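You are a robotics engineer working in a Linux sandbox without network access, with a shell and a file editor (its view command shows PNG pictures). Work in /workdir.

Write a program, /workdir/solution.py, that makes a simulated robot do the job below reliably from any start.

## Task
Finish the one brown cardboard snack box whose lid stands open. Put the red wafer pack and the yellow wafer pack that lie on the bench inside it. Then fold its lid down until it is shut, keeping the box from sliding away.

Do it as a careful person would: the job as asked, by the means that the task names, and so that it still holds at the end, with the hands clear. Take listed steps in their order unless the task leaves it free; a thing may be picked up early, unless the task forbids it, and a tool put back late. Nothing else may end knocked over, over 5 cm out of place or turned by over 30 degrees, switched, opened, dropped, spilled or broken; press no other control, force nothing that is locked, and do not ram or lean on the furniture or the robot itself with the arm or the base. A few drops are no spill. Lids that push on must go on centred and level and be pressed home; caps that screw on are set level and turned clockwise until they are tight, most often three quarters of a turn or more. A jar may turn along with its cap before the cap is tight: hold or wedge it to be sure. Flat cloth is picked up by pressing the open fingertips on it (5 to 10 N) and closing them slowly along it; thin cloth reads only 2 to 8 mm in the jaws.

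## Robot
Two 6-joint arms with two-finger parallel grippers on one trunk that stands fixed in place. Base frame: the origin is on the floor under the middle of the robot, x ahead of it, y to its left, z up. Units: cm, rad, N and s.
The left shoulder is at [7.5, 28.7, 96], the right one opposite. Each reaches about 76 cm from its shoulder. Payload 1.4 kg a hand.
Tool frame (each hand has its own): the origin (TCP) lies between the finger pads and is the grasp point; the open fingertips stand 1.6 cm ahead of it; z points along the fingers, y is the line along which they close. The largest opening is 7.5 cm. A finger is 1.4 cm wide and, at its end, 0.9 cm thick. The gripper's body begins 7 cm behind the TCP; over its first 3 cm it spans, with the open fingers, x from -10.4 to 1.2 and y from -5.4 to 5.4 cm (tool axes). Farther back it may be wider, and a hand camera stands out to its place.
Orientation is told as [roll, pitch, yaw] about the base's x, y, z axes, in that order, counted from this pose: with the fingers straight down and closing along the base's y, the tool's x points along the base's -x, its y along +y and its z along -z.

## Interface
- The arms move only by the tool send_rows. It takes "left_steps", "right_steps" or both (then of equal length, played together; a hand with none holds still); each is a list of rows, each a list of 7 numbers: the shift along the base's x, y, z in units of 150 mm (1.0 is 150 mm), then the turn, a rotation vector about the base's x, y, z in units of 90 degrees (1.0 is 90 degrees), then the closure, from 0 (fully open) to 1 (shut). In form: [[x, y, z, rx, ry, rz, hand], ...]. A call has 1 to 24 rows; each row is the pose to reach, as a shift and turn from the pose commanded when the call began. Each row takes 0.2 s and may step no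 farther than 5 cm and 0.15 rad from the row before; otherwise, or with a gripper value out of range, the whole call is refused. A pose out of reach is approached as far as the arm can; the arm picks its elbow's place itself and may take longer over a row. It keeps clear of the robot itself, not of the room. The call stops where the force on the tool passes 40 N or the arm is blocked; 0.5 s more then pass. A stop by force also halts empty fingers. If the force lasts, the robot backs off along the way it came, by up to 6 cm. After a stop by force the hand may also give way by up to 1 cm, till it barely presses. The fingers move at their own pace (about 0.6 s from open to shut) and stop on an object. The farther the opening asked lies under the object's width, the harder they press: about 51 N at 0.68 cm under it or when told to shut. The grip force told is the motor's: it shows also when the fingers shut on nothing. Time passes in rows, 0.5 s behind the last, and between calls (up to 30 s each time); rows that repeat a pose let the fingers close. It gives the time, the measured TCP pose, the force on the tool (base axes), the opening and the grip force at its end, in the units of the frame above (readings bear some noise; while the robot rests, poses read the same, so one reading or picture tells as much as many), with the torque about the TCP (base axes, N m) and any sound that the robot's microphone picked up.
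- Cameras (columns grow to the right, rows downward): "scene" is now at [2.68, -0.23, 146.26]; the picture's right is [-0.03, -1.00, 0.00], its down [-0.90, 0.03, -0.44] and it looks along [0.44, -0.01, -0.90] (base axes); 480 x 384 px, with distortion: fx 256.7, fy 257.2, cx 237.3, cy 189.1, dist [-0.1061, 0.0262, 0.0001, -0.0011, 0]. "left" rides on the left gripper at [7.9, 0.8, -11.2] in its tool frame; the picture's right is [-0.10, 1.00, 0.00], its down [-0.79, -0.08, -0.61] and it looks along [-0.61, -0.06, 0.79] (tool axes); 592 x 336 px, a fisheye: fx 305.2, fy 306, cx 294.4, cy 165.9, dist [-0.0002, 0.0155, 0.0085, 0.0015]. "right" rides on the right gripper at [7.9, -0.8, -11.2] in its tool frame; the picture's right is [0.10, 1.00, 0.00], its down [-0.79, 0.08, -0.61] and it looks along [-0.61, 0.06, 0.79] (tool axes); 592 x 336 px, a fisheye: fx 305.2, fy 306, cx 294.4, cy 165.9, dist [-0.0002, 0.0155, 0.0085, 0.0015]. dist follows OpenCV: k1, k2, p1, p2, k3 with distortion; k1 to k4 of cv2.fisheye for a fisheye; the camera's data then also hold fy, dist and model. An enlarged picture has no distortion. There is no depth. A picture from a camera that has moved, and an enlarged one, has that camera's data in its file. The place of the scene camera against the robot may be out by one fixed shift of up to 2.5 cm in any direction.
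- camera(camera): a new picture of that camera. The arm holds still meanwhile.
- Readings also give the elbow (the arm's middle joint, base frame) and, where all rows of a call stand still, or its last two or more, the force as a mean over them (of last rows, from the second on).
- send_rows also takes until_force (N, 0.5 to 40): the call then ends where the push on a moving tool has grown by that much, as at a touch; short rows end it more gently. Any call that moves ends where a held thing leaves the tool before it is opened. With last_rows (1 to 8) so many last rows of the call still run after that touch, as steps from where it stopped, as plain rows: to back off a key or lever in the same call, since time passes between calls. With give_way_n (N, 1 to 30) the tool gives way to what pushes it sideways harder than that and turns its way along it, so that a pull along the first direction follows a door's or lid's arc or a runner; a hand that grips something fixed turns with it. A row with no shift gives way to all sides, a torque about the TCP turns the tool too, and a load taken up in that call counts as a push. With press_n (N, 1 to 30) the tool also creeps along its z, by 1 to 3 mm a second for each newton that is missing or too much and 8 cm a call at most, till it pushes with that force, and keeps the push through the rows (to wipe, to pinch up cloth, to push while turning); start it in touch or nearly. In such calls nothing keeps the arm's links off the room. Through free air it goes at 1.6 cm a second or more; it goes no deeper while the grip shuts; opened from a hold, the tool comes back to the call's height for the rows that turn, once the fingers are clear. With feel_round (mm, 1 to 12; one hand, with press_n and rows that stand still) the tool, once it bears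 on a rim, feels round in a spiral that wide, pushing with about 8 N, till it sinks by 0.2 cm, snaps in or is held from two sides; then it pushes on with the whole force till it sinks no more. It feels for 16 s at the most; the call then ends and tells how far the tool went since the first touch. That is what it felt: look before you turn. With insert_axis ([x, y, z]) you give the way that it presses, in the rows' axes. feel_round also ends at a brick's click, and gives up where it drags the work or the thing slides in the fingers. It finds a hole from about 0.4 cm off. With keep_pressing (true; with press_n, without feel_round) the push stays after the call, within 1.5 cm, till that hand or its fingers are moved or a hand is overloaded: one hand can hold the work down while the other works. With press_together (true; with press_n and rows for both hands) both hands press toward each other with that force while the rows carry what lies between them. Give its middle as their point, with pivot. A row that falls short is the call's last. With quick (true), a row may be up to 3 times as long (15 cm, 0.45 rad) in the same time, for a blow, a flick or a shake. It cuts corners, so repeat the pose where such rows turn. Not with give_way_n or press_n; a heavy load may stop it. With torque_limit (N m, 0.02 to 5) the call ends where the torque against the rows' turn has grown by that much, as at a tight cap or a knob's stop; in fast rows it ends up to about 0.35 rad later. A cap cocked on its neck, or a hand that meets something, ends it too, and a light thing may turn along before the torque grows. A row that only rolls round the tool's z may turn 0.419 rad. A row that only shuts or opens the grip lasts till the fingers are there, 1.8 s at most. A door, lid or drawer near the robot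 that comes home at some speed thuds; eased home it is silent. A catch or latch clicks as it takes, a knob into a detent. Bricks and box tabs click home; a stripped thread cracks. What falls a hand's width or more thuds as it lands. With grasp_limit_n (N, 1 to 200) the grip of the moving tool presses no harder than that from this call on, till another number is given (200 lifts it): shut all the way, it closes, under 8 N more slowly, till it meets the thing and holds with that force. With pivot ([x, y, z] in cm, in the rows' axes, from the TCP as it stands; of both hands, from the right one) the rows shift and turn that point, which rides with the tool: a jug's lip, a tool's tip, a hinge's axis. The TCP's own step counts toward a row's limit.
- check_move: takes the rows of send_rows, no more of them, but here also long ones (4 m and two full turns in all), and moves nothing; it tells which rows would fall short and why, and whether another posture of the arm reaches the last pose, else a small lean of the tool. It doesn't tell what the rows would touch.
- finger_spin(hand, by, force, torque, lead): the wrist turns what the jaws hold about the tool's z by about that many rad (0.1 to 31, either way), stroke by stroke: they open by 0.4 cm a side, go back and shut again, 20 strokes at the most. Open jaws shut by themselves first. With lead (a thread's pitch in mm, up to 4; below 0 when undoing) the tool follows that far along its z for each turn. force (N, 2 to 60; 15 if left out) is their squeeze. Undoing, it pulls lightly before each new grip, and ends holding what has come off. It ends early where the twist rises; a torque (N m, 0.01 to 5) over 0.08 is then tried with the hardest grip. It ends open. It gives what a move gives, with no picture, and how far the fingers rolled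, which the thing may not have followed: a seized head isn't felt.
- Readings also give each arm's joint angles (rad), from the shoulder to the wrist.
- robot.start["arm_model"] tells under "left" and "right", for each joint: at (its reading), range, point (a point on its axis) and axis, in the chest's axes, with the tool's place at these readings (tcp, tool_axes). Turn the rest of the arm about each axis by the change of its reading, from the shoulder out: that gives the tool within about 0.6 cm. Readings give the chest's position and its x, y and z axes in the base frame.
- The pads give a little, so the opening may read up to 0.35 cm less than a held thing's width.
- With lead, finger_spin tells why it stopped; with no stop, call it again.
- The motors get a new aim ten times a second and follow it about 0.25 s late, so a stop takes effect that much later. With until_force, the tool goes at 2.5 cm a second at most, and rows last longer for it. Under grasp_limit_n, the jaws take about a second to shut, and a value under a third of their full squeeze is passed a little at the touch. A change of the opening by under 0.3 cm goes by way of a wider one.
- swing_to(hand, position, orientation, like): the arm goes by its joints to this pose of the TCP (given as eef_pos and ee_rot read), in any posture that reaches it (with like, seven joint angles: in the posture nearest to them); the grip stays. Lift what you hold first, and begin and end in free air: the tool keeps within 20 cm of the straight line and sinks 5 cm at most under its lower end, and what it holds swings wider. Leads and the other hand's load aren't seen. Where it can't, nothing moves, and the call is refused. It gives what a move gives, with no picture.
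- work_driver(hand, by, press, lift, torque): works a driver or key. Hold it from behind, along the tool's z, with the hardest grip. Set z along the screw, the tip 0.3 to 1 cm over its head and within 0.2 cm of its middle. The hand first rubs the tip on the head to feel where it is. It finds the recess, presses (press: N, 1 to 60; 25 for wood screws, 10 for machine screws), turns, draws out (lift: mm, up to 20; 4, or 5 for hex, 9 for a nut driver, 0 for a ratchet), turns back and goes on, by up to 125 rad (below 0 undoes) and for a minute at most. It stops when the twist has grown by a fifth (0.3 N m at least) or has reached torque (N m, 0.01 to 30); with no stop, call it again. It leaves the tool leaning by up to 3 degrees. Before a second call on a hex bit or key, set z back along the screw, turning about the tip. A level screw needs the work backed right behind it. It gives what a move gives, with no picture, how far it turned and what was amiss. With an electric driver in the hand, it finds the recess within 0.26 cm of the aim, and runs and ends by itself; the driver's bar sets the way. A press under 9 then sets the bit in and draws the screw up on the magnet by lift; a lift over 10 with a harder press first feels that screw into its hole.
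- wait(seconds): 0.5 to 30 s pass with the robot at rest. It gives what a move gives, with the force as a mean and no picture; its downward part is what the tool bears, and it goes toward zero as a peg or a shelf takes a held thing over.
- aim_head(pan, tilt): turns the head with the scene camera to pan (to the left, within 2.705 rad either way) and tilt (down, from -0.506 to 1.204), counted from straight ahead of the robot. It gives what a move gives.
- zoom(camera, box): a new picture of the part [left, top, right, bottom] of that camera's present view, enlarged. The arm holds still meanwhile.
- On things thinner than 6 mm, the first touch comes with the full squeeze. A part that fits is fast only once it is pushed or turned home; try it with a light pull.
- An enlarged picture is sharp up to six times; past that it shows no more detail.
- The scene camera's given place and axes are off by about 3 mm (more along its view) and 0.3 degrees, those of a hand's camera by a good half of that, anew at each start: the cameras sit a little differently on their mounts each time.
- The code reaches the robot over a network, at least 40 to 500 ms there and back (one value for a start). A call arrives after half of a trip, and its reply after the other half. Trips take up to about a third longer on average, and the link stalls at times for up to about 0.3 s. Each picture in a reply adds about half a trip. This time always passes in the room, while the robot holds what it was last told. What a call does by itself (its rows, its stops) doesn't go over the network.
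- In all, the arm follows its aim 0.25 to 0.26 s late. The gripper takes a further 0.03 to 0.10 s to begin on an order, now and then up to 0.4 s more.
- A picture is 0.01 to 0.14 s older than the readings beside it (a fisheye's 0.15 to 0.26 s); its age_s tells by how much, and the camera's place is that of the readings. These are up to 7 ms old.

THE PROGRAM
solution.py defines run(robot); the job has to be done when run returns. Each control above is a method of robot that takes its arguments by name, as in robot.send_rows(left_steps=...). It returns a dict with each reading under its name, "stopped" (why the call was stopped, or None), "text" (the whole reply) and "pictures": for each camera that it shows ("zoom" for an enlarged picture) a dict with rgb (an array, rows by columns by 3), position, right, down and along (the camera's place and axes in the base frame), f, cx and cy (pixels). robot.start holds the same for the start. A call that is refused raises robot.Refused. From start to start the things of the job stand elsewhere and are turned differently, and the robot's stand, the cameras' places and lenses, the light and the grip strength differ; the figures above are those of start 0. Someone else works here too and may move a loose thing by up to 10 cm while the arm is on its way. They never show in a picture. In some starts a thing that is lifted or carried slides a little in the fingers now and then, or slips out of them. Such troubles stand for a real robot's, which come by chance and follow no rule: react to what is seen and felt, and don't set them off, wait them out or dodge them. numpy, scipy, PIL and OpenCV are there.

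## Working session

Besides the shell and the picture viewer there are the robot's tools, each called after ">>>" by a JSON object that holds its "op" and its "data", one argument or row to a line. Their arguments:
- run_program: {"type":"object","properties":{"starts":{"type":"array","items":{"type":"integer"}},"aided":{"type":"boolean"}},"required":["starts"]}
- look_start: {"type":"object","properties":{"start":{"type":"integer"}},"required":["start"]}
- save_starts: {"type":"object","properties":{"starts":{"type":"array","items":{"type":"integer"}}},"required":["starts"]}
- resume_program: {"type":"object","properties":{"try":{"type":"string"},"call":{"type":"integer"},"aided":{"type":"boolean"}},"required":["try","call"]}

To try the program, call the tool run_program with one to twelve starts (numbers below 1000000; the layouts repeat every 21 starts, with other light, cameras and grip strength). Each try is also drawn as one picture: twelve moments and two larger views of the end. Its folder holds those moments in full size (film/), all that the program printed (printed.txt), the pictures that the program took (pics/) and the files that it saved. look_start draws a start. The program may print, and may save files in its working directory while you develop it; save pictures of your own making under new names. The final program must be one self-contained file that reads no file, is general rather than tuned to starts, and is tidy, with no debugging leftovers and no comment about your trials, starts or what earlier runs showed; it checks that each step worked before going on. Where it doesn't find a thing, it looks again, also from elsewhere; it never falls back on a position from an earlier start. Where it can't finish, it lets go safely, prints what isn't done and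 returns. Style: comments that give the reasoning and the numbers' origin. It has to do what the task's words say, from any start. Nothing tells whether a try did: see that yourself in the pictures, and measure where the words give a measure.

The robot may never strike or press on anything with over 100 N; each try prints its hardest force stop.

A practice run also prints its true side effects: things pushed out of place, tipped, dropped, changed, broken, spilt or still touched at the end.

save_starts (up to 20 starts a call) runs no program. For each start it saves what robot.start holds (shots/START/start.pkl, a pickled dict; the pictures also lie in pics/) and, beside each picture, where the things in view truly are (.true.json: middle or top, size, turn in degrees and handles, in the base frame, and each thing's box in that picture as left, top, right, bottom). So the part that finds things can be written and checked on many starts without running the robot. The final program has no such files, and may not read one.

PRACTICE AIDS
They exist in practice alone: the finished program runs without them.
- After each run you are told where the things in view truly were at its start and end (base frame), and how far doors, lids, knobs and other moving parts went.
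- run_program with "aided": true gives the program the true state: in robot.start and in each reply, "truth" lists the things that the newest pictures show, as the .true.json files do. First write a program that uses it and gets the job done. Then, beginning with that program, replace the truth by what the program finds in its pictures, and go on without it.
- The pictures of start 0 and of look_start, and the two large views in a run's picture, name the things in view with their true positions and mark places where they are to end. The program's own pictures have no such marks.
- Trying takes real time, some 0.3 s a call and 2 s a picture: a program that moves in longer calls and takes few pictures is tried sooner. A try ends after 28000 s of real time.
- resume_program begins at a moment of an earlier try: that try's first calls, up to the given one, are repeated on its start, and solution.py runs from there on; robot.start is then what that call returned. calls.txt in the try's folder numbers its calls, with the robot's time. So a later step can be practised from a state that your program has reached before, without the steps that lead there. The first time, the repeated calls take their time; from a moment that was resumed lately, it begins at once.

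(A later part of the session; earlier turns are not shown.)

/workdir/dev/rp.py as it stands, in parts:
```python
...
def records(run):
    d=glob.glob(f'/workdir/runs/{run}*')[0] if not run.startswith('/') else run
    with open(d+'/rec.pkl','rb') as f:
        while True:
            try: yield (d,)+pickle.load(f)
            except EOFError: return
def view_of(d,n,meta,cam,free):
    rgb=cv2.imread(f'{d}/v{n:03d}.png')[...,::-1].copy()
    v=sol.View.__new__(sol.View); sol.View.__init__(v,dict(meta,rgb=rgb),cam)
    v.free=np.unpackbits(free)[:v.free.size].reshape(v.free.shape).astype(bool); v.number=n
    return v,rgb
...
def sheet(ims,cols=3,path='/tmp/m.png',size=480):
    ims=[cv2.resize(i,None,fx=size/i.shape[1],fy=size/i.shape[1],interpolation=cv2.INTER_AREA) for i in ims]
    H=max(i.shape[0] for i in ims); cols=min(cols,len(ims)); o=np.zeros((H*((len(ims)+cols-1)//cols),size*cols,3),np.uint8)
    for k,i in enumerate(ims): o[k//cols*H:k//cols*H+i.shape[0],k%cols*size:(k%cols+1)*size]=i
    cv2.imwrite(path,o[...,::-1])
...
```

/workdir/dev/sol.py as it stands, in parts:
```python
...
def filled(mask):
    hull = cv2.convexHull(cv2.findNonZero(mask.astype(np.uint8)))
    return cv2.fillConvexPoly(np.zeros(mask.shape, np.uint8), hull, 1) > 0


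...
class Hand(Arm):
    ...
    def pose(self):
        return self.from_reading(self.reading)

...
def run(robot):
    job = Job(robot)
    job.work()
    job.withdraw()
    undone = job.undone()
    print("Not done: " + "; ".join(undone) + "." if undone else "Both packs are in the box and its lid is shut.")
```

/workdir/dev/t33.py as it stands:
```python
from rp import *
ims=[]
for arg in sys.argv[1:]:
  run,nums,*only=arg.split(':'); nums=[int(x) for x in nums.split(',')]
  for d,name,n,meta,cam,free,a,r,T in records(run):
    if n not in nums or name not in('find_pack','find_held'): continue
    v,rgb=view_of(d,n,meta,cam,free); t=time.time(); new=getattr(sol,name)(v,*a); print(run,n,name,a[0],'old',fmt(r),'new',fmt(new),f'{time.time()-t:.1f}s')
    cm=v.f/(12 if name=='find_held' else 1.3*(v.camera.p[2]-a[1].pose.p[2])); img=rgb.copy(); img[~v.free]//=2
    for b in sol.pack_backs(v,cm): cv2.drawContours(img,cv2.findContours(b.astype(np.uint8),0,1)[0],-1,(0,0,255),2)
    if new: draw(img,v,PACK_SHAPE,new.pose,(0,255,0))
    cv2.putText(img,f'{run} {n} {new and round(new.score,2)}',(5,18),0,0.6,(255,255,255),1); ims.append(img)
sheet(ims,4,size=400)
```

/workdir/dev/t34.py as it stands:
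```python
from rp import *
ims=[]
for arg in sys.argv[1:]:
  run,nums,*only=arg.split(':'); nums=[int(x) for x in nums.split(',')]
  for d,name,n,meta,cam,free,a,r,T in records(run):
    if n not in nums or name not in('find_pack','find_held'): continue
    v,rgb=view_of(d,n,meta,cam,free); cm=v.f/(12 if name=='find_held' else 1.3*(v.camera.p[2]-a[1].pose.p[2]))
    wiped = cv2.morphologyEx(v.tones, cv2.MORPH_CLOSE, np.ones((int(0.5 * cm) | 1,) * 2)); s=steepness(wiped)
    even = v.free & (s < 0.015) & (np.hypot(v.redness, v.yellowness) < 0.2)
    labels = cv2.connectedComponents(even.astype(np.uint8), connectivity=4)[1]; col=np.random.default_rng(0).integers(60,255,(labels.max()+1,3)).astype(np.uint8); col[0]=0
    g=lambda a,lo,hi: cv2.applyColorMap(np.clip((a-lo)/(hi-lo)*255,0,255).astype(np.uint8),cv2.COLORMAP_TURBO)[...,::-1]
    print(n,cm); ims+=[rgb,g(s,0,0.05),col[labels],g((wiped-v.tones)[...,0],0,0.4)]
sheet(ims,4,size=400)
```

>>> {"op": "run_program", "data": {
  "starts": [182,56,77]
}}

```text
start 182: the program ran to its end; ended at 700 s after 230 calls; force stops 0; side effects: none; picture: runs/031_start182/film.png
truly, at the start (base frame, cm): wafer pack middle [45.8, -20.4, 72.0], turned 129.0 degrees; snack box top [52.6, -0.6, 71.1], turned -64.0 degrees; wafer pack middle [62.4, 16.0, 72.0], turned 84.0 degrees; lid middle [60.1, 3.1, 83.8], turned to 117.4 degrees (shut 0.0, open 115.0); snack box middle [52.6, -0.6, 74.2], turned -64.0 degrees
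truly, at the end (base frame, cm): 
truly, parts that move: lid turns from 0 (shut) to 115 (open) degrees: 117.4 at the start, 117.4 to 121.4 on the way, 121.4 at the end; left front corner flap turns from 0 (shut) to 90 (open) degrees: 3.6 at the start, 3.6 to 178.2 on the way, 178.2 at the end; left front corner flap tab turns from 0 (shut) to 60 (open) degrees: -0 at the start, -0 to -0 on the way, -0 at the end; left front corner flap turns from 0 (shut) to 90 (open) degrees: 3.6 at the start, 3.6 to 3.6 on the way, 3.6 at the end; left front corner flap turns from 0 (shut) to 90 (open) degrees: 1.1 at the start, 1.1 to 1.1 on the way, 1.1 at the end; left side wall front tab turns from 0 (shut) to 60 (open) degrees: -0 at the start, -0 to -0 on the way, -0 at the end; front wall turns from 0 (shut) to 90 (open) degrees: 0 at the start, 0 to 0 on the way, 0 at the end; front wall turns from 0 (shut) to 90 (open) degrees: 0 at the start, 0 to 0 on the way, 0 at the end
Looking again: test drop.
Looking again: the red pack is not where it was.
Looking again: the red pack is not where it was.
Looking again: the red pack is not where it was.
Looking again: the red pack is not where it was.
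Looking again: the red pack is not where it was.
Looking again: the red pack is not where it was.
Looking again: the red pack is not where it was.
Not done: the red pack is not in the box; the lid is not shut.

start 56: the program ran to its end; ended at 713 s after 202 calls; force stops 0; side effects: none; picture: runs/031_start56/film.png
truly, at the start (base frame, cm): wafer pack middle [45.8, -20.4, 72.0], turned 129.0 degrees; snack box top [52.6, -0.6, 71.1], turned -64.0 degrees; wafer pack middle [62.4, 16.0, 72.0], turned 84.0 degrees; lid middle [60.1, 3.1, 83.8], turned to 117.4 degrees (shut 0.0, open 115.0); snack box middle [52.6, -0.6, 74.2], turned -64.0 degrees
truly, at the end (base frame, cm): wafer pack middle [52.1, 0.7, 72.1], turned -158.0 degrees; snack box top [52.9, -1.2, 71.1], turned -66.0 degrees; wafer pack middle [53.8, -3.2, 72.1], turned -156.0 degrees; lid middle [51.9, -1.6, 77.0], turned to 0.8 degrees (shut 0.0, open 115.0)
truly, parts that move: lid turns from 0 (shut) to 115 (open) degrees: 117.4 at the start, -0 to 123 on the way, 0.8 at the end; left front corner flap turns from 0 (shut) to 90 (open) degrees: 3.6 at the start, 1.1 to 178.2 on the way, 178.2 at the end; left front corner flap tab turns from 0 (shut) to 60 (open) degrees: -0 at the start, -0 to -0 on the way, -0 at the end; left front corner flap turns from 0 (shut) to 90 (open) degrees: 3.6 at the start, 3.6 to 3.6 on the way, 3.6 at the end; left front corner flap turns from 0 (shut) to 90 (open) degrees: 1.1 at the start, 1.1 to 1.1 on the way, 1.1 at the end; left side wall front tab turns from 0 (shut) to 60 (open) degrees: -0 at the start, -0 to -0 on the way, -0 at the end; front wall turns from 0 (shut) to 90 (open) degrees: 0 at the start, 0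 to 0 on the way, 0 at the end; front wall turns from 0 (shut) to 90 (open) degrees: 0 at the start, 0 to 0 on the way, 0 at the end
Looking again: test drop.
Looking again: the red pack is not where it was.
Both packs are in the box and its lid is shut.

start 77: the program ran to its end; ended at 936 s after 224 calls; force stops 0; side effects: none; picture: runs/031_start77/film.png
truly, at the start (base frame, cm): wafer pack middle [45.8, -20.4, 72.0], turned 129.0 degrees; snack box top [52.6, -0.6, 71.1], turned -64.0 degrees; wafer pack middle [62.4, 16.0, 72.0], turned 84.0 degrees; lid middle [60.1, 3.1, 83.8], turned to 117.4 degrees (shut 0.0, open 115.0); snack box middle [52.6, -0.6, 74.2], turned -64.0 degrees
truly, at the end (base frame, cm): wafer pack middle [49.8, 11.5, 72.0], turned -150.0 degrees; snack box top [52.6, -0.6, 71.1], turned -64.0 degrees; wafer pack middle [53.1, -1.9, 72.1], turned -154.0 degrees; lid middle [60.3, 3.2, 83.7], turned to 119.4 degrees (shut 0.0, open 115.0)
truly, parts that move: lid turns from 0 (shut) to 115 (open) degrees: 117.4 at the start, 117.4 to 123 on the way, 119.4 at the end; left front corner flap turns from 0 (shut) to 90 (open) degrees: 3.6 at the start, 3.6 to 178.2 on the way, 3.6 at the end; left front corner flap tab turns from 0 (shut) to 60 (open) degrees: -0 at the start, -0 to -0 on the way, -0 at the end; left front corner flap turns from 0 (shut) to 90 (open) degrees: 3.6 at the start, 3.6 to 3.6 on the way, 3.6 at the end; left front corner flap turns from 0 (shut) to 90 (open) degrees: 1.1 at the start, 1.1 to 1.1 on the way, 1.1 at the end; left side wall front tab turns from 0 (shut) to 60 (open) degrees: -0 at the start, -0 to -0 on the way, -0 at the end; front wall turns from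 0 (shut) to 90 (open) degrees: 0 at the start, 0 to 0 on the way, 0 at the end; front wall turns from 0 (shut) to 90 (open) degrees: 0 at the start, 0 to 0 on the way, 0 at the end
Looking again: test drop.
Looking again: the red pack is not where it was.
Looking again: the red pack does not keep its place.
Looking again: the red pack is not where it was.
Looking again: the red pack is not where it was.
Looking again: the red pack is not where it was.
Looking again: the red pack is not where it was.
Looking again: the red pack is not where it was.
Looking again: the red pack is not where it was.
Not done: the red pack is not in the box; the lid is not shut.
```

```bash
cd /workdir; for s in 182 77 56; do echo == $s; awk '/SCENARIO/{f=1} f' runs/031_start$s/log.txt | grep  "find_pack \|fetch\|rag\|find_held" | cut -c1-190 | head -26; done
```

```text
== 182
     - find_pack v044 red -> Fit(0.96 n141 P([46.9  9.8 73.2] z[-0.01 -0.    1.  ] y-168))  [0.4s]
     - find_pack v045 yellow -> Fit(0.99 n177 P([61.7 15.3 73.2] z[-0. -0.  1.] y84))  [0.5s]
   > fetch red left G(2.8 P([46.5  9.8 74.9] z[ 0.49 -0.05 -0.87] y-163) roll -10 [0. 0. 5.])
     - find_pack v051 red -> Fit(0.95 n177 P([46.9  9.9 73. ] z[-0.03  0.05  1.  ] y-168))  [0.2s]
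     - find_pack v054 red -> Fit(0.95 n177 P([46.8 10.  73. ] z[-0.03  0.03  1.  ] y12))  [1.8s]
     - find_pack v056 red -> None  [5.8s]
   ! fetch the red pack is not where it was
     - find_pack v062 red -> Fit(0.96 n141 P([46.9  9.8 73.2] z[-0.01 -0.    1.  ] y-168))  [0.5s]
     - find_pack v063 yellow -> Fit(0.99 n177 P([61.7 15.3 73.2] z[-0. -0.  1.] y84))  [0.8s]
   > fetch red left G(2.8 P([46.5  9.8 74.9] z[ 0.49 -0.05 -0.87] y-163) roll -10 [0. 0. 5.])
     - find_pack v066 red -> Fit(0.95 n177 P([46.8  9.8 73. ] z[-0.04  0.05  1.  ] y12))  [1.9s]
     - find_pack v069 red -> Fit(0.95 n177 P([46.8 10.  73.1] z[-0.02  0.01  1.  ] y12))  [0.3s]
     - find_pack v071 red -> None  [6.5s]
   ! fetch the red pack is not where it was
     - find_pack v077 red -> Fit(0.96 n141 P([46.9  9.8 73.2] z[-0.01 -0.    1.  ] y-168))  [0.5s]
     - find_pack v078 yellow -> Fit(0.99 n177 P([61.7 15.3 73.2] z[-0. -0.  1.] y84))  [0.3s]
   > fetch yellow left G(2.8 P([61.6 15.8 74.5] z[ 0.15 -0.57 -0.81] y94) roll 5 [-0.4   1.51  4.75])
     - find_pack v081 yellow -> Fit(1.06 n177 P([61.3 15.3 72.9] z[-0.03 -0.02  1.  ] y84))  [0.2s]
     - find_pack v084 yellow -> Fit(1.07 n177 P([61.2 15.1 73. ] z[-0.01 -0.01  1.  ] y84))  [0.2s]
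     - find_pack v086 yellow -> Fit(1.06 n174 P([61.2 15.1 73.1] z[-0.02 -0.01  1.  ] y84))  [0.2s]
     - find_held v090 yellow P([ 0.3 -0.   1.4] z[-0.59  0.09 -0.8 ] y0) -> Fit(1.02 n108 P([ 0.5 -0.   1.3] z[-0.59  0.06 -0.8 ] y4))  [0.1s]
   < fetch  -> True  [2.0s]
     - find_held v094 yellow P([ 0.5 -0.   1.3] z[-0.59  0.06 -0.8 ] y4) -> Fit(1.09 n106 P([ 0.5 -0.1  1.3] z[-0.59  0.06 -0.81] y4))  [0.1s]
         - find_pack v105 yellow -> Fit(1.01 n177 P([53.  -2.4 73. ] z[-0.03 -0.01  1.  ] y-155))  [0.4s]
     - find_pack v111 red -> Fit(0.96 n141 P([46.9  9.8 73.2] z[-0.01 -0.    1.  ] y-168))  [0.6s]
   > fetch red left G(2.0 P([45.   9.5 74.5] z[ 0.59  0.05 -0.81] y-165) roll -5 [0. 0. 5.])
== 77
     - find_pack v043 yellow -> Fit(0.98 n177 P([63.  15.2 73.3] z[-0.  0.  1.] y84))  [0.3s]
     - find_pack v044 red -> Fit(0.99 n177 P([50.3 10.7 73.4] z[-0.01  0.01  1.  ] y-150))  [0.4s]
   > fetch red left G(3.0 P([49.9 10.7 75. ] z[ 0.48  0.1  -0.87] y-145) roll -10 [0. 0. 5.])
     - find_pack v051 red -> Fit(0.93 n177 P([50.4 11.  73. ] z[-0.07  0.04  1.  ] y30))  [21.1s]
     - find_pack v054 red -> Fit(0.94 n177 P([50.2 10.9 73. ] z[-0.02  0.02  1.  ] y30))  [20.4s]
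     - find_pack v057 red -> Fit(0.73 n50 P([43.7  7.4 77.5] z[0.34 0.68 0.65] y41))  [6.5s]
   ! fetch the red pack is not where it was
     - find_pack v063 yellow -> Fit(0.98 n177 P([63.  15.2 73.3] z[-0.  0.  1.] y84))  [0.2s]
     - find_pack v064 red -> Fit(0.99 n177 P([50.3 10.7 73.4] z[-0.01  0.01  1.  ] y-150))  [0.4s]
   > fetch red left G(3.0 P([49.9 10.7 75. ] z[ 0.48  0.1  -0.87] y-145) roll -10 [0. 0. 5.])
     - find_pack v067 red -> Fit(0.93 n177 P([50.3 10.8 72.9] z[-0.06  0.03  1.  ] y30))  [22.6s]
     - find_pack v071 red -> Fit(0.94 n177 P([50.2 10.8 73.1] z[-0.01  0.01  1.  ] y29))  [23.3s]
     - find_pack v073 red -> Fit(0.85 n56 P([42.9  6.7 77.9] z[0.67 0.39 0.63] y30))  [8.3s]
   < fetch  -> False  [55.4s]
   > fetch red left G(0.9 P([42.8  6.8 79.2] z[ 0.04 -0.08 -1.  ] y-150) roll -5 [0. 0. 5.])
     - find_pack v077 red -> Fit(0.97 n177 P([49.8 10.6 73.3] z[-0.02  0.01  1.  ] y29))  [0.9s]
   < fetch  -> False  [1.9s]
   > fetch red left G(2.7 P([49.4 10.5 75. ] z[ 0.48  0.1  -0.87] y-145) roll -10 [0. 0. 5.])
     - find_pack v081 red -> Fit(0.78 n177 P([50.3 10.7 73. ] z[-0.07  0.07  1.  ] y30))  [22.8s]
     - find_pack v085 red -> Fit(0.93 n177 P([50.  10.8 73.1] z[-0.02 -0.    1.  ] y-150))  [26.3s]
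     - find_pack v087 red -> Fit(0.86 n61 P([43.3  6.9 77.6] z[0.68 0.39 0.62] y30))  [9.5s]
   < fetch  -> False  [60.3s]
   > fetch red left G(1.1 P([43.2  7.  78.9] z[ 0.04 -0.08 -1.  ] y-150) roll -5 [0. 0. 5.])
     - find_pack v091 red -> Fit(0.97 n177 P([49.8 10.7 73.3] z[-0.01  0.01  1.  ] y29))  [1.2s]
   < fetch  -> False  [2.3s]
     - find_pack v097 yellow -> Fit(0.98 n177 P([63.  15.2 73.3] z[-0. -0.  1.] y84))  [0.3s]
== 56
     - find_pack v044 yellow -> Fit(0.99 n177 P([61.2 15.  72.8] z[-0.  0.  1.] y84))  [0.3s]
     - find_pack v045 red -> Fit(0.91 n147 P([48.4  7.6 73.9] z[ 0.34 -0.94  0.  ] y20))  [5.7s]
   > drag red
     - drag_plan red -> Drag(3.8 left P([47.5  8.1 77.1] z[ 0.57 -0.3  -0.77] y-177) [1.56 8.86 0.  ])  [4.9s]
     - find_pack v061 yellow -> Fit(1.00 n177 P([61.2 15.  72.8] z[-0.  0.  1.] y84))  [0.3s]
       - find_pack v063 red -> None  [0.2s]
       - find_pack v066 red -> Fit(0.98 n136 P([50.9  9.  72.5] z[-0.01 -0.09  1.  ] y21))  [0.9s]
   > drag red
     - drag_plan red -> Drag(3.3 left P([50.3  9.5 74.9] z[ 0.38 -0.32 -0.87] y-154) [-1.56  8.86  0.  ])  [2.3s]
     - find_pack v079 yellow -> Fit(1.00 n177 P([61.2 15.  72.8] z[-0. -0.  1.] y84))  [0.3s]
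     - find_pack v080 red -> Fit(0.95 n177 P([49.3 16.6 73. ] z[-0. -0.  1.] y-163))  [0.7s]
   > fetch yellow left G(1.9 P([61.1 15.4 74.2] z[ 0.15 -0.57 -0.81] y95) roll 5 [-0.4   1.5   4.75])
     - find_pack v083 yellow -> Fit(1.05 n177 P([61.1 14.8 72.9] z[-0.   -0.01  1.  ] y84))  [0.2s]
     - find_pack v086 yellow -> Fit(1.06 n177 P([61.2 14.7 73. ] z[ 0.   -0.01  1.  ] y84))  [0.2s]
     - find_pack v088 yellow -> Fit(1.04 n174 P([61.2 14.7 73.1] z[ 0.   -0.01  1.  ] y84))  [0.2s]
     - find_held v093 yellow P([ 0.4 -0.   1.3] z[-0.59  0.08 -0.81] y0) -> Fit(1.00 n107 P([0.5 0.2 1.4] z[-0.59  0.07 -0.81] y3))  [0.2s]
   < fetch  -> True  [2.6s]
     - find_held v097 yellow P([0.5 0.2 1.4] z[-0.59  0.07 -0.81] y3) -> Fit(1.06 n110 P([0.7 0.2 1.7] z[-0.54 -0.01 -0.84] y1))  [0.2s]
     - find_held v100 yellow P([0.7 0.2 1.7] z[-0.54 -0.01 -0.84] y1) -> Fit(1.04 n110 P([0.7 0.1 1.9] z[-0.53  0.01 -0.85] y0))  [0.1s]
         - find_pack v110 yellow -> Fit(1.00 n177 P([52.7 -4.2 72.8] z[-0.03  0.    1.  ] y-155))  [0.3s]
       - find_pack v117 red -> Fit(0.65 n106 P([48.9 15.3 74.9] z[-0. -0.  1.] y28))  [3.1s]
       - find_pack v121 red -> Fit(0.82 n20 P([47.4 15.7 75.4] z[-0.5  -0.14  0.86] y12))  [4.5s]
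       - find_pack v124 red -> None  [0.2s]
   > fetch red right G(0.5 P([46.8 15.6 76.3] z[ 0.68  0.16 -0.72] y-167) roll 0 [-1.82 -0.43  4.64])
     - find_pack v130 red -> Fit(0.64 n141 P([49.5 16.8 73.3] z[-0.01  0.    1.  ] y16))  [9.8s]
   ! fetch the red pack is not where it was
```

```bash
cd /workdir/dev; export OMP_NUM_THREADS=1 OPENBLAS_NUM_THREADS=1; python3 t33.py 031_start182:51,54,56 031_start77:51,57,81 031_start56:45,63,117,121,124,130
```

```text
031_start182 51 find_pack red old Fit(0.95 n177 P([46.9  9.9 73. ] z[-0.03  0.05  1.  ] y-168)) new Fit(0.95 n177 P([46.9  9.9 73. ] z[-0.03  0.05  1.  ] y-168)) 0.4s
031_start182 54 find_pack red old Fit(0.95 n177 P([46.8 10.  73. ] z[-0.03  0.03  1.  ] y12)) new Fit(0.95 n177 P([46.8 10.  73. ] z[-0.03  0.03  1.  ] y12)) 2.4s
031_start182 56 find_pack red old None new None 9.2s
031_start77 51 find_pack red old Fit(0.93 n177 P([50.4 11.  73. ] z[-0.07  0.04  1.  ] y30)) new Fit(0.93 n177 P([50.4 11.  73. ] z[-0.07  0.04  1.  ] y30)) 33.2s
031_start77 57 find_pack red old Fit(0.73 n50 P([43.7  7.4 77.5] z[0.34 0.68 0.65] y41)) new Fit(0.73 n50 P([43.7  7.4 77.5] z[0.34 0.68 0.65] y41)) 10.0s
031_start77 81 find_pack red old Fit(0.78 n177 P([50.3 10.7 73. ] z[-0.07  0.07  1.  ] y30)) new Fit(0.78 n177 P([50.3 10.7 73. ] z[-0.07  0.07  1.  ] y30)) 23.1s
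031_start56 45 find_pack red old Fit(0.91 n147 P([48.4  7.6 73.9] z[ 0.34 -0.94  0.  ] y20)) new Fit(0.91 n147 P([48.4  7.6 73.9] z[ 0.34 -0.94  0.  ] y20)) 5.4s
031_start56 63 find_pack red old None new None 0.2s
031_start56 117 find_pack red old Fit(0.65 n106 P([48.9 15.3 74.9] z[-0. -0.  1.] y28)) new Fit(0.65 n106 P([48.9 15.3 74.9] z[-0. -0.  1.] y28)) 3.5s
031_start56 121 find_pack red old Fit(0.82 n20 P([47.4 15.7 75.4] z[-0.5  -0.14  0.86] y12)) new Fit(0.82 n20 P([47.4 15.7 75.4] z[-0.5  -0.14  0.86] y12)) 4.6s
031_start56 124 find_pack red old None new None 0.2s
031_start56 130 find_pack red old Fit(0.64 n141 P([49.5 16.8 73.3] z[-0.01  0.    1.  ] y16)) new Fit(0.64 n141 P([49.5 16.8 73.3] z[-0.01  0.    1.  ] y16)) 9.3s
```

View /tmp/m.png

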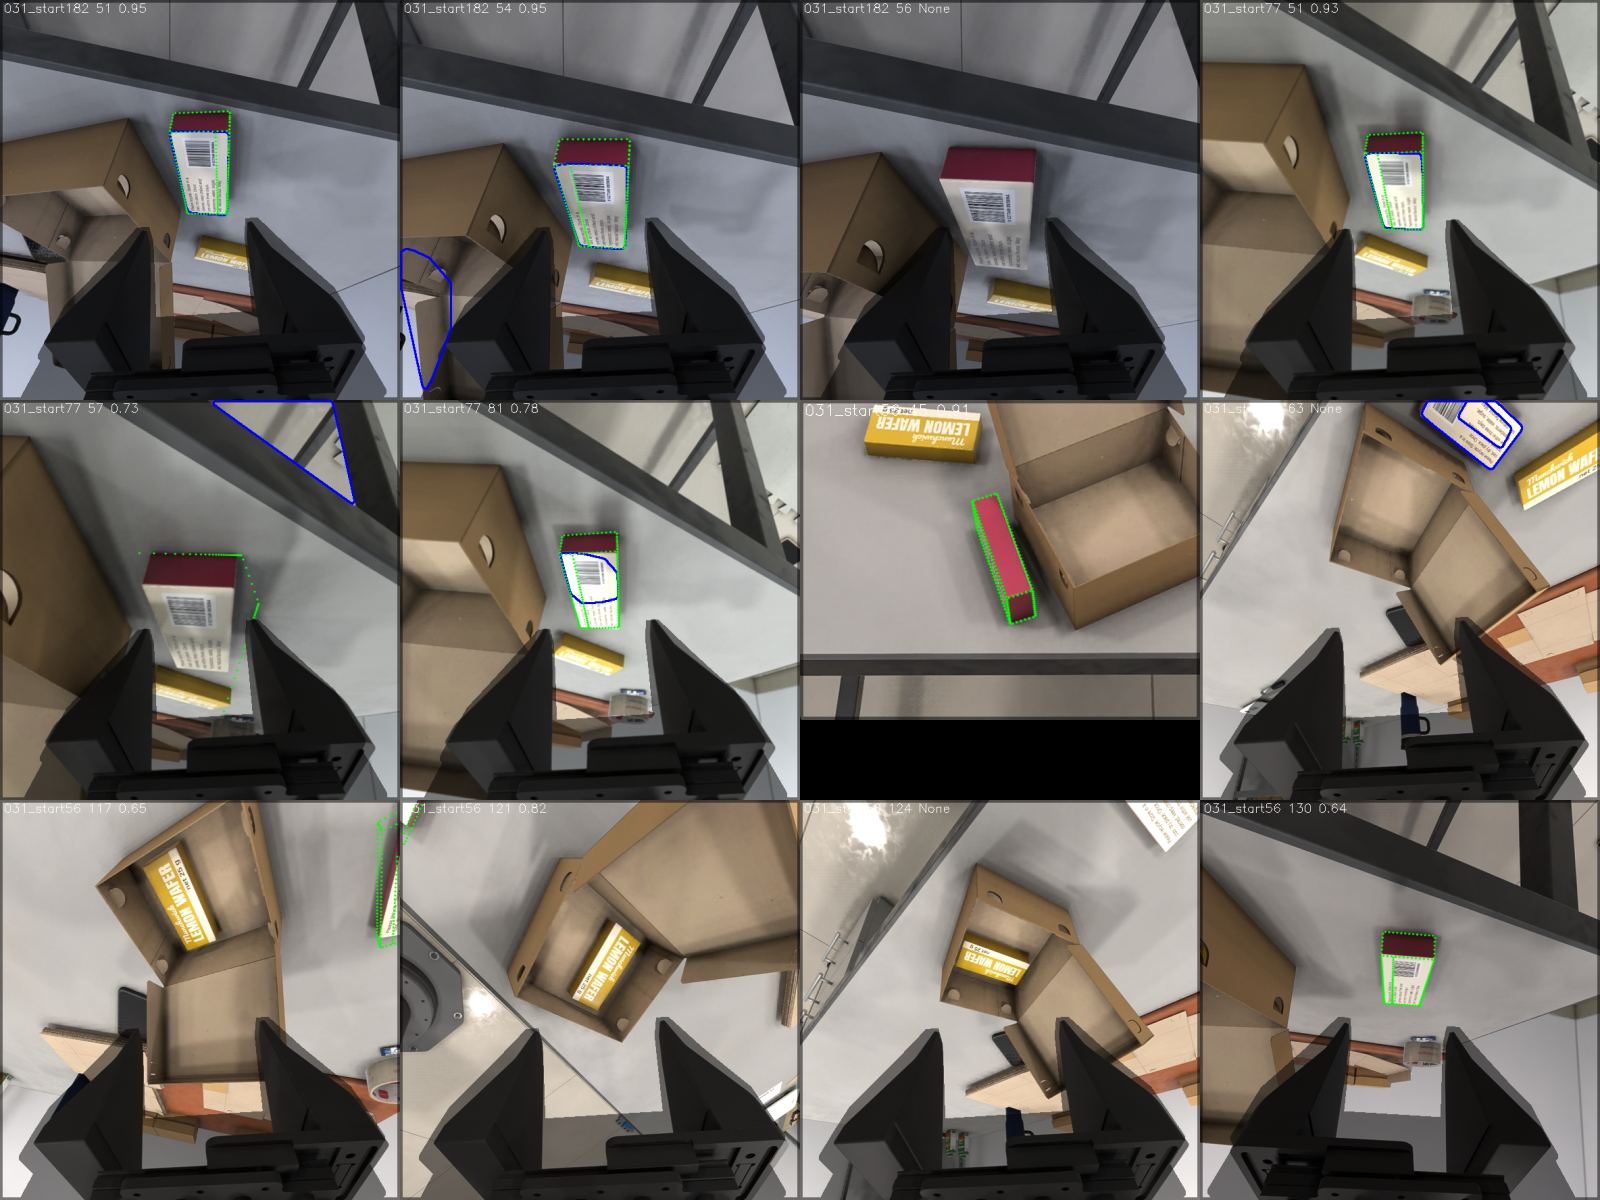

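```bash
cd /workdir/dev; export OMP_NUM_THREADS=1 OPENBLAS_NUM_THREADS=1; sed -i 's/int(0.5 \* cm)/int(0.7 * cm)/; s/< 0.2)/< 0.22)/' t34.py; python3 t34.py 031_start182:56 031_start77:57,81 031_start56:130
```

```text
56 31.663679240495707
57 32.5300840421697
81 18.377843749637922
130 21.41810173878745
```

View /tmp/m.png

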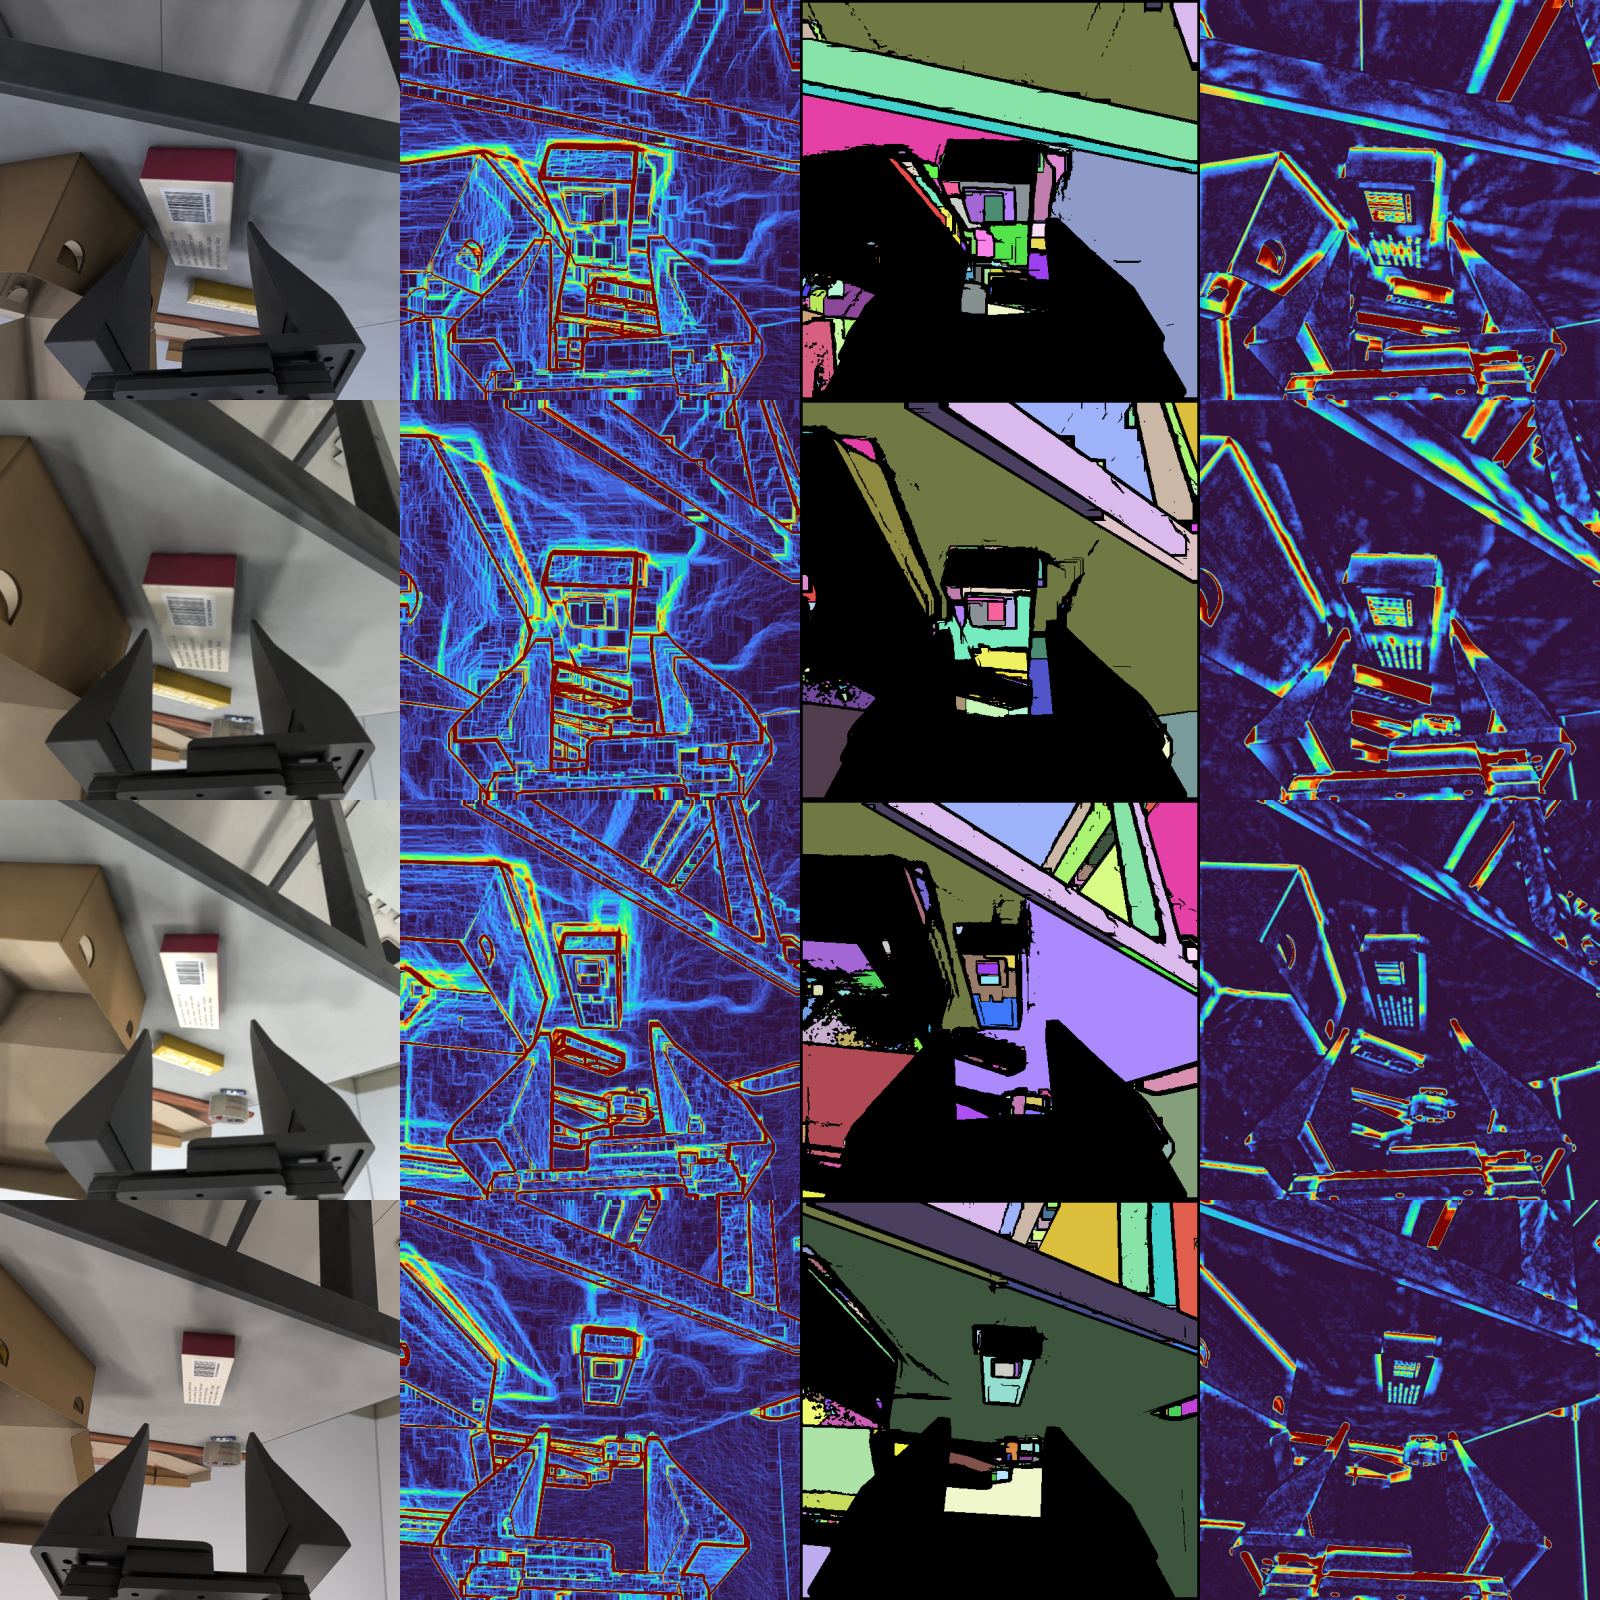

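```bash
cd /workdir/dev; export OMP_NUM_THREADS=1 OPENBLAS_NUM_THREADS=1; cat > t36.py <<'E'
from rp import *
def backs(view,cm):
    y=cv2.GaussianBlur(view.yellowness,(0,0),1.0); tone=view.tones[...,0]
    printed = cv2.morphologyEx(tone, cv2.MORPH_BLACKHAT, np.ones((int(0.5 * cm) | 1,) * 2)) > 0.1
    out=[]
    cream=view.free&(y>0.035)&(y<0.125)&(view.redness<0.15)
    cream=cv2.morphologyEx(cream.astype(np.uint8),cv2.MORPH_OPEN,np.ones((int(0.15*cm)+2,)*2))
    labels=cv2.connectedComponents(cream,connectivity=4)[1]; areas=np.bincount(labels.ravel())/cm**2
    for k in np.flatnonzero((areas>2)&(areas<150)):
        p=filled(labels==k); out.append((p,printed[p].mean(),areas[k]))
    return out,cream
ims=[]
for arg in sys.argv[1:]:
  run,nums,*only=arg.split(':'); nums=[int(x) for x in nums.split(',')]
  for d,name,n,meta,cam,free,a,r,T in records(run):
    if n not in nums or name not in('find_pack','find_held'): continue
    v,rgb=view_of(d,n,meta,cam,free); cm=v.f/(12 if name=='find_held' else 1.3*(v.camera.p[2]-a[1].pose.p[2]))
    B,cream=backs(v,cm); img=rgb.copy(); img[cream>0]=img[cream>0]*[0.5,1,0.5]
    for p,s,A in B:
        cv2.drawContours(img,cv2.findContours(p.astype(np.uint8),0,1)[0],-1,(0,0,255),2); cv2.putText(img,f'{s:.2f} {A:.0f}',tuple(int(x) for x in np.argwhere(p).mean(0)[::-1]),0,0.7,(255,0,255),2)
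    cv2.putText(img,f'{run[-5:]} {n}',(5,18),0,0.6,(255,255,255),1); ims.append(img)
sheet(ims,5,size=330)
E
python3 t36.py 030:39,44,53,60,66,76 031_start182:51,56 031_start77:44,51,57,81 031_start56:63,66,80,117,124,130; awk '/SCENARIO/{f=1} f' ../runs/031_start56/log.txt | grep -v "fit_nearby\|measure_box\|costs_of\|travel\|align" | cut -c1-170 | sed -n 62,130p | grep -v settle
```

```text
     carry: highest 17.5 length 39 least x 48
     - find_held v097 yellow P([0.5 0.2 1.4] z[-0.59  0.07 -0.81] y3) -> Fit(1.06 n110 P([0.7 0.2 1.7] z[-0.54 -0.01 -0.84] y1))  [0.2s]
     - sight_load left v097 -> None P([0.7 0.2 1.7] z[-0.54 -0.01 -0.84] y1) w3.93 [0.3s]
     carry: highest 10.3 length 3 least x 51
     - find_held v100 yellow P([0.7 0.2 1.7] z[-0.54 -0.01 -0.84] y1) -> Fit(1.04 n110 P([0.7 0.1 1.9] z[-0.53  0.01 -0.85] y0))  [0.1s]
     - sight_load left v100 -> None P([0.7 0.1 1.9] z[-0.53  0.01 -0.85] y0) w3.93 [0.2s]
     release Rel(1.7 P([52.2 -3.9 75.4] z[ 0.54  0.11 -0.83] y-150) [2.2 0.  1.6]) pack at P([52.6 -3.9 73.4] z[-0.07  0.14  0.99] y-156) bench 71.93
     > let_go left Rel(1.7 P([52.2 -3.9 75.4] z[ 0.54  0.11 -0.83] y-150) [2.2 0.  1.6])
       - work_jaws left 4.90 -> None 4.92 [0.0s]
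     > look_for left yellow
       > visit_box left yellow
         - find_pack v110 yellow -> Fit(1.00 n177 P([52.7 -4.2 72.8] z[-0.03  0.    1.  ] y-155))  [0.3s]
       < visit_box  -> Fit(1.00 n177 P([52.7 -4.2 72.8] z[-0.03  0.    1.  ] y-155))  [2.1s]
     < look_for  -> True  [2.1s]
   < put_in_box  -> True  [6.6s]
 > survey 
   > find_packs 
     surface 143 [ 50.75 -54.    71.93] [77.   28.5  71.93]
 > stow red
   > look_for left red
     > visit_box left red
       - find_pack v117 red -> Fit(0.65 n106 P([48.9 15.3 74.9] z[-0. -0.  1.] y28))  [3.1s]
       - find_pack v121 red -> Fit(0.82 n20 P([47.4 15.7 75.4] z[-0.5  -0.14  0.86] y12))  [4.5s]
       - find_pack v124 red -> None  [0.2s]
     < visit_box  -> Fit(0.82 n20 P([47.4 15.7 75.4] z[-0.5  -0.14  0.86] y12))  [12.3s]
   < look_for  -> True  [12.3s]
   - direct_plan red [0. 0. 0. 0.] -> Plan(4.2 right G(0.5 P([46.8 15.6 76.3] z[ 0.68  0.16 -0.72] y-167) roll 0 [-1.82 -0.43  4.64]) None)  [9.3s]
   - relay_plan red [0. 0. 0. 0.] 4.20 -> None  [1.4s]
   > fetch red right G(0.5 P([46.8 15.6 76.3] z[ 0.68  0.16 -0.72] y-167) roll 0 [-1.82 -0.43  4.64])
     - find_pack v130 red -> Fit(0.64 n141 P([49.5 16.8 73.3] z[-0.01  0.    1.  ] y16))  [9.8s]
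   ! fetch the red pack is not where it was
 ! stow the red pack is not where it was
 > survey 
   > find_packs 
     surface 143 [ 50.75 -54.    71.93] [77.   28.5  71.93]
 > stow red
   > look_for left red
     > visit_box left red
       - find_pack v138 red -> None  [0.2s]
       - find_pack v141 red -> Fit(1.04 n120 P([49.5 16.8 72.4] z[-0.02 -0.05  1.  ] y16))  [1.7s]
     < visit_box  -> Fit(1.04 n120 P([49.5 16.8 72.4] z[-0.02 -0.05  1.  ] y16))  [5.8s]
   < look_for  -> True  [5.8s]
   - direct_plan red [0. 0. 0. 0.] -> Plan(3.6 left G(0.0 P([49.1 16.7 73.4] z[ 0.56  0.16 -0.81] y-164) roll 0 [0. 0. 5.]) None)  [7.3s]
   - relay_plan red [0. 0. 0. 0.] 3.58 -> None  [1.2s]
   > fetch red left G(0.0 P([49.1 16.7 73.4] z[ 0.56  0.16 -0.81] y-164) roll 0 [0. 0. 5.])
     - find_pack v145 red -> Fit(0.94 n141 P([49.2 16.7 72.8] z[-0.01 -0.    1.  ] y17))  [23.5s]
     - find_pack v149 red -> Fit(0.63 n141 P([49.3 16.8 72.8] z[-0.02 -0.01  1.  ] y17))  [10.2s]
     - find_pack v151 red -> Fit(0.87 n140 P([49.3 16.8 72.7] z[-0.02 -0.01  1.  ] y17))  [20.8s]
     - work_jaws left -> None 3.94 [0.0s]
     - find_held v158 red P([ 0.3 -0.   0.9] z[-0.57 -0.04 -0.82] y180) -> Fit(0.88 n99 P([0.2 0.2 0.9] z[-0.58 -0.01 -0.82] y179))  [4.2s]
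     - sight_load left v158 -> None P([0.2 0.2 0.9] z[-0.58 -0.01 -0.82] y179) w3.94 [4.3s]
   < fetch  -> True  [60.9s]
   > put_in_box left [0. 0. 0. 0.]
     carry: highest 20.7 length 37 least x 47
     - find_held v160 red P([0.2 0.2 0.9] z[-0.58 -0.01 -0.82] y179) -> Fit(0.86 n98 P([0.2 0.1 0.9] z[-0.58 -0.   -0.82] y-180))  [4.7s]
     - sight_load left v160 -> None P([0.2 0.1 0.9] z[-0.58 -0.   -0.82] y-180) w3.94 [4.7s]
     release Rel(3.8 P([50.3 -0.8 76.1] z[ 0.61  0.37 -0.7 ] y-163) [-2.2  0.   1.6]) pack at P([50.6 -0.4 75.3] z[-0.11 -0.19  0.98] y23) bench 71.93
     > let_go left Rel(3.8 P([50.3 -0.8 76.1] z[ 0.61  0.37 -0.7 ] y-163) [-2.2  0.   1.6])
       - work_jaws left 4.90 -> None 4.94 [0.0s]
     > look_for left red
       > visit_box left red
         - find_pack v169 red -> Fit(0.90 n177 P([50.8 -0.2 73. ] z[-0.02  0.02  1.  ] y-158))  [23.0s]
```

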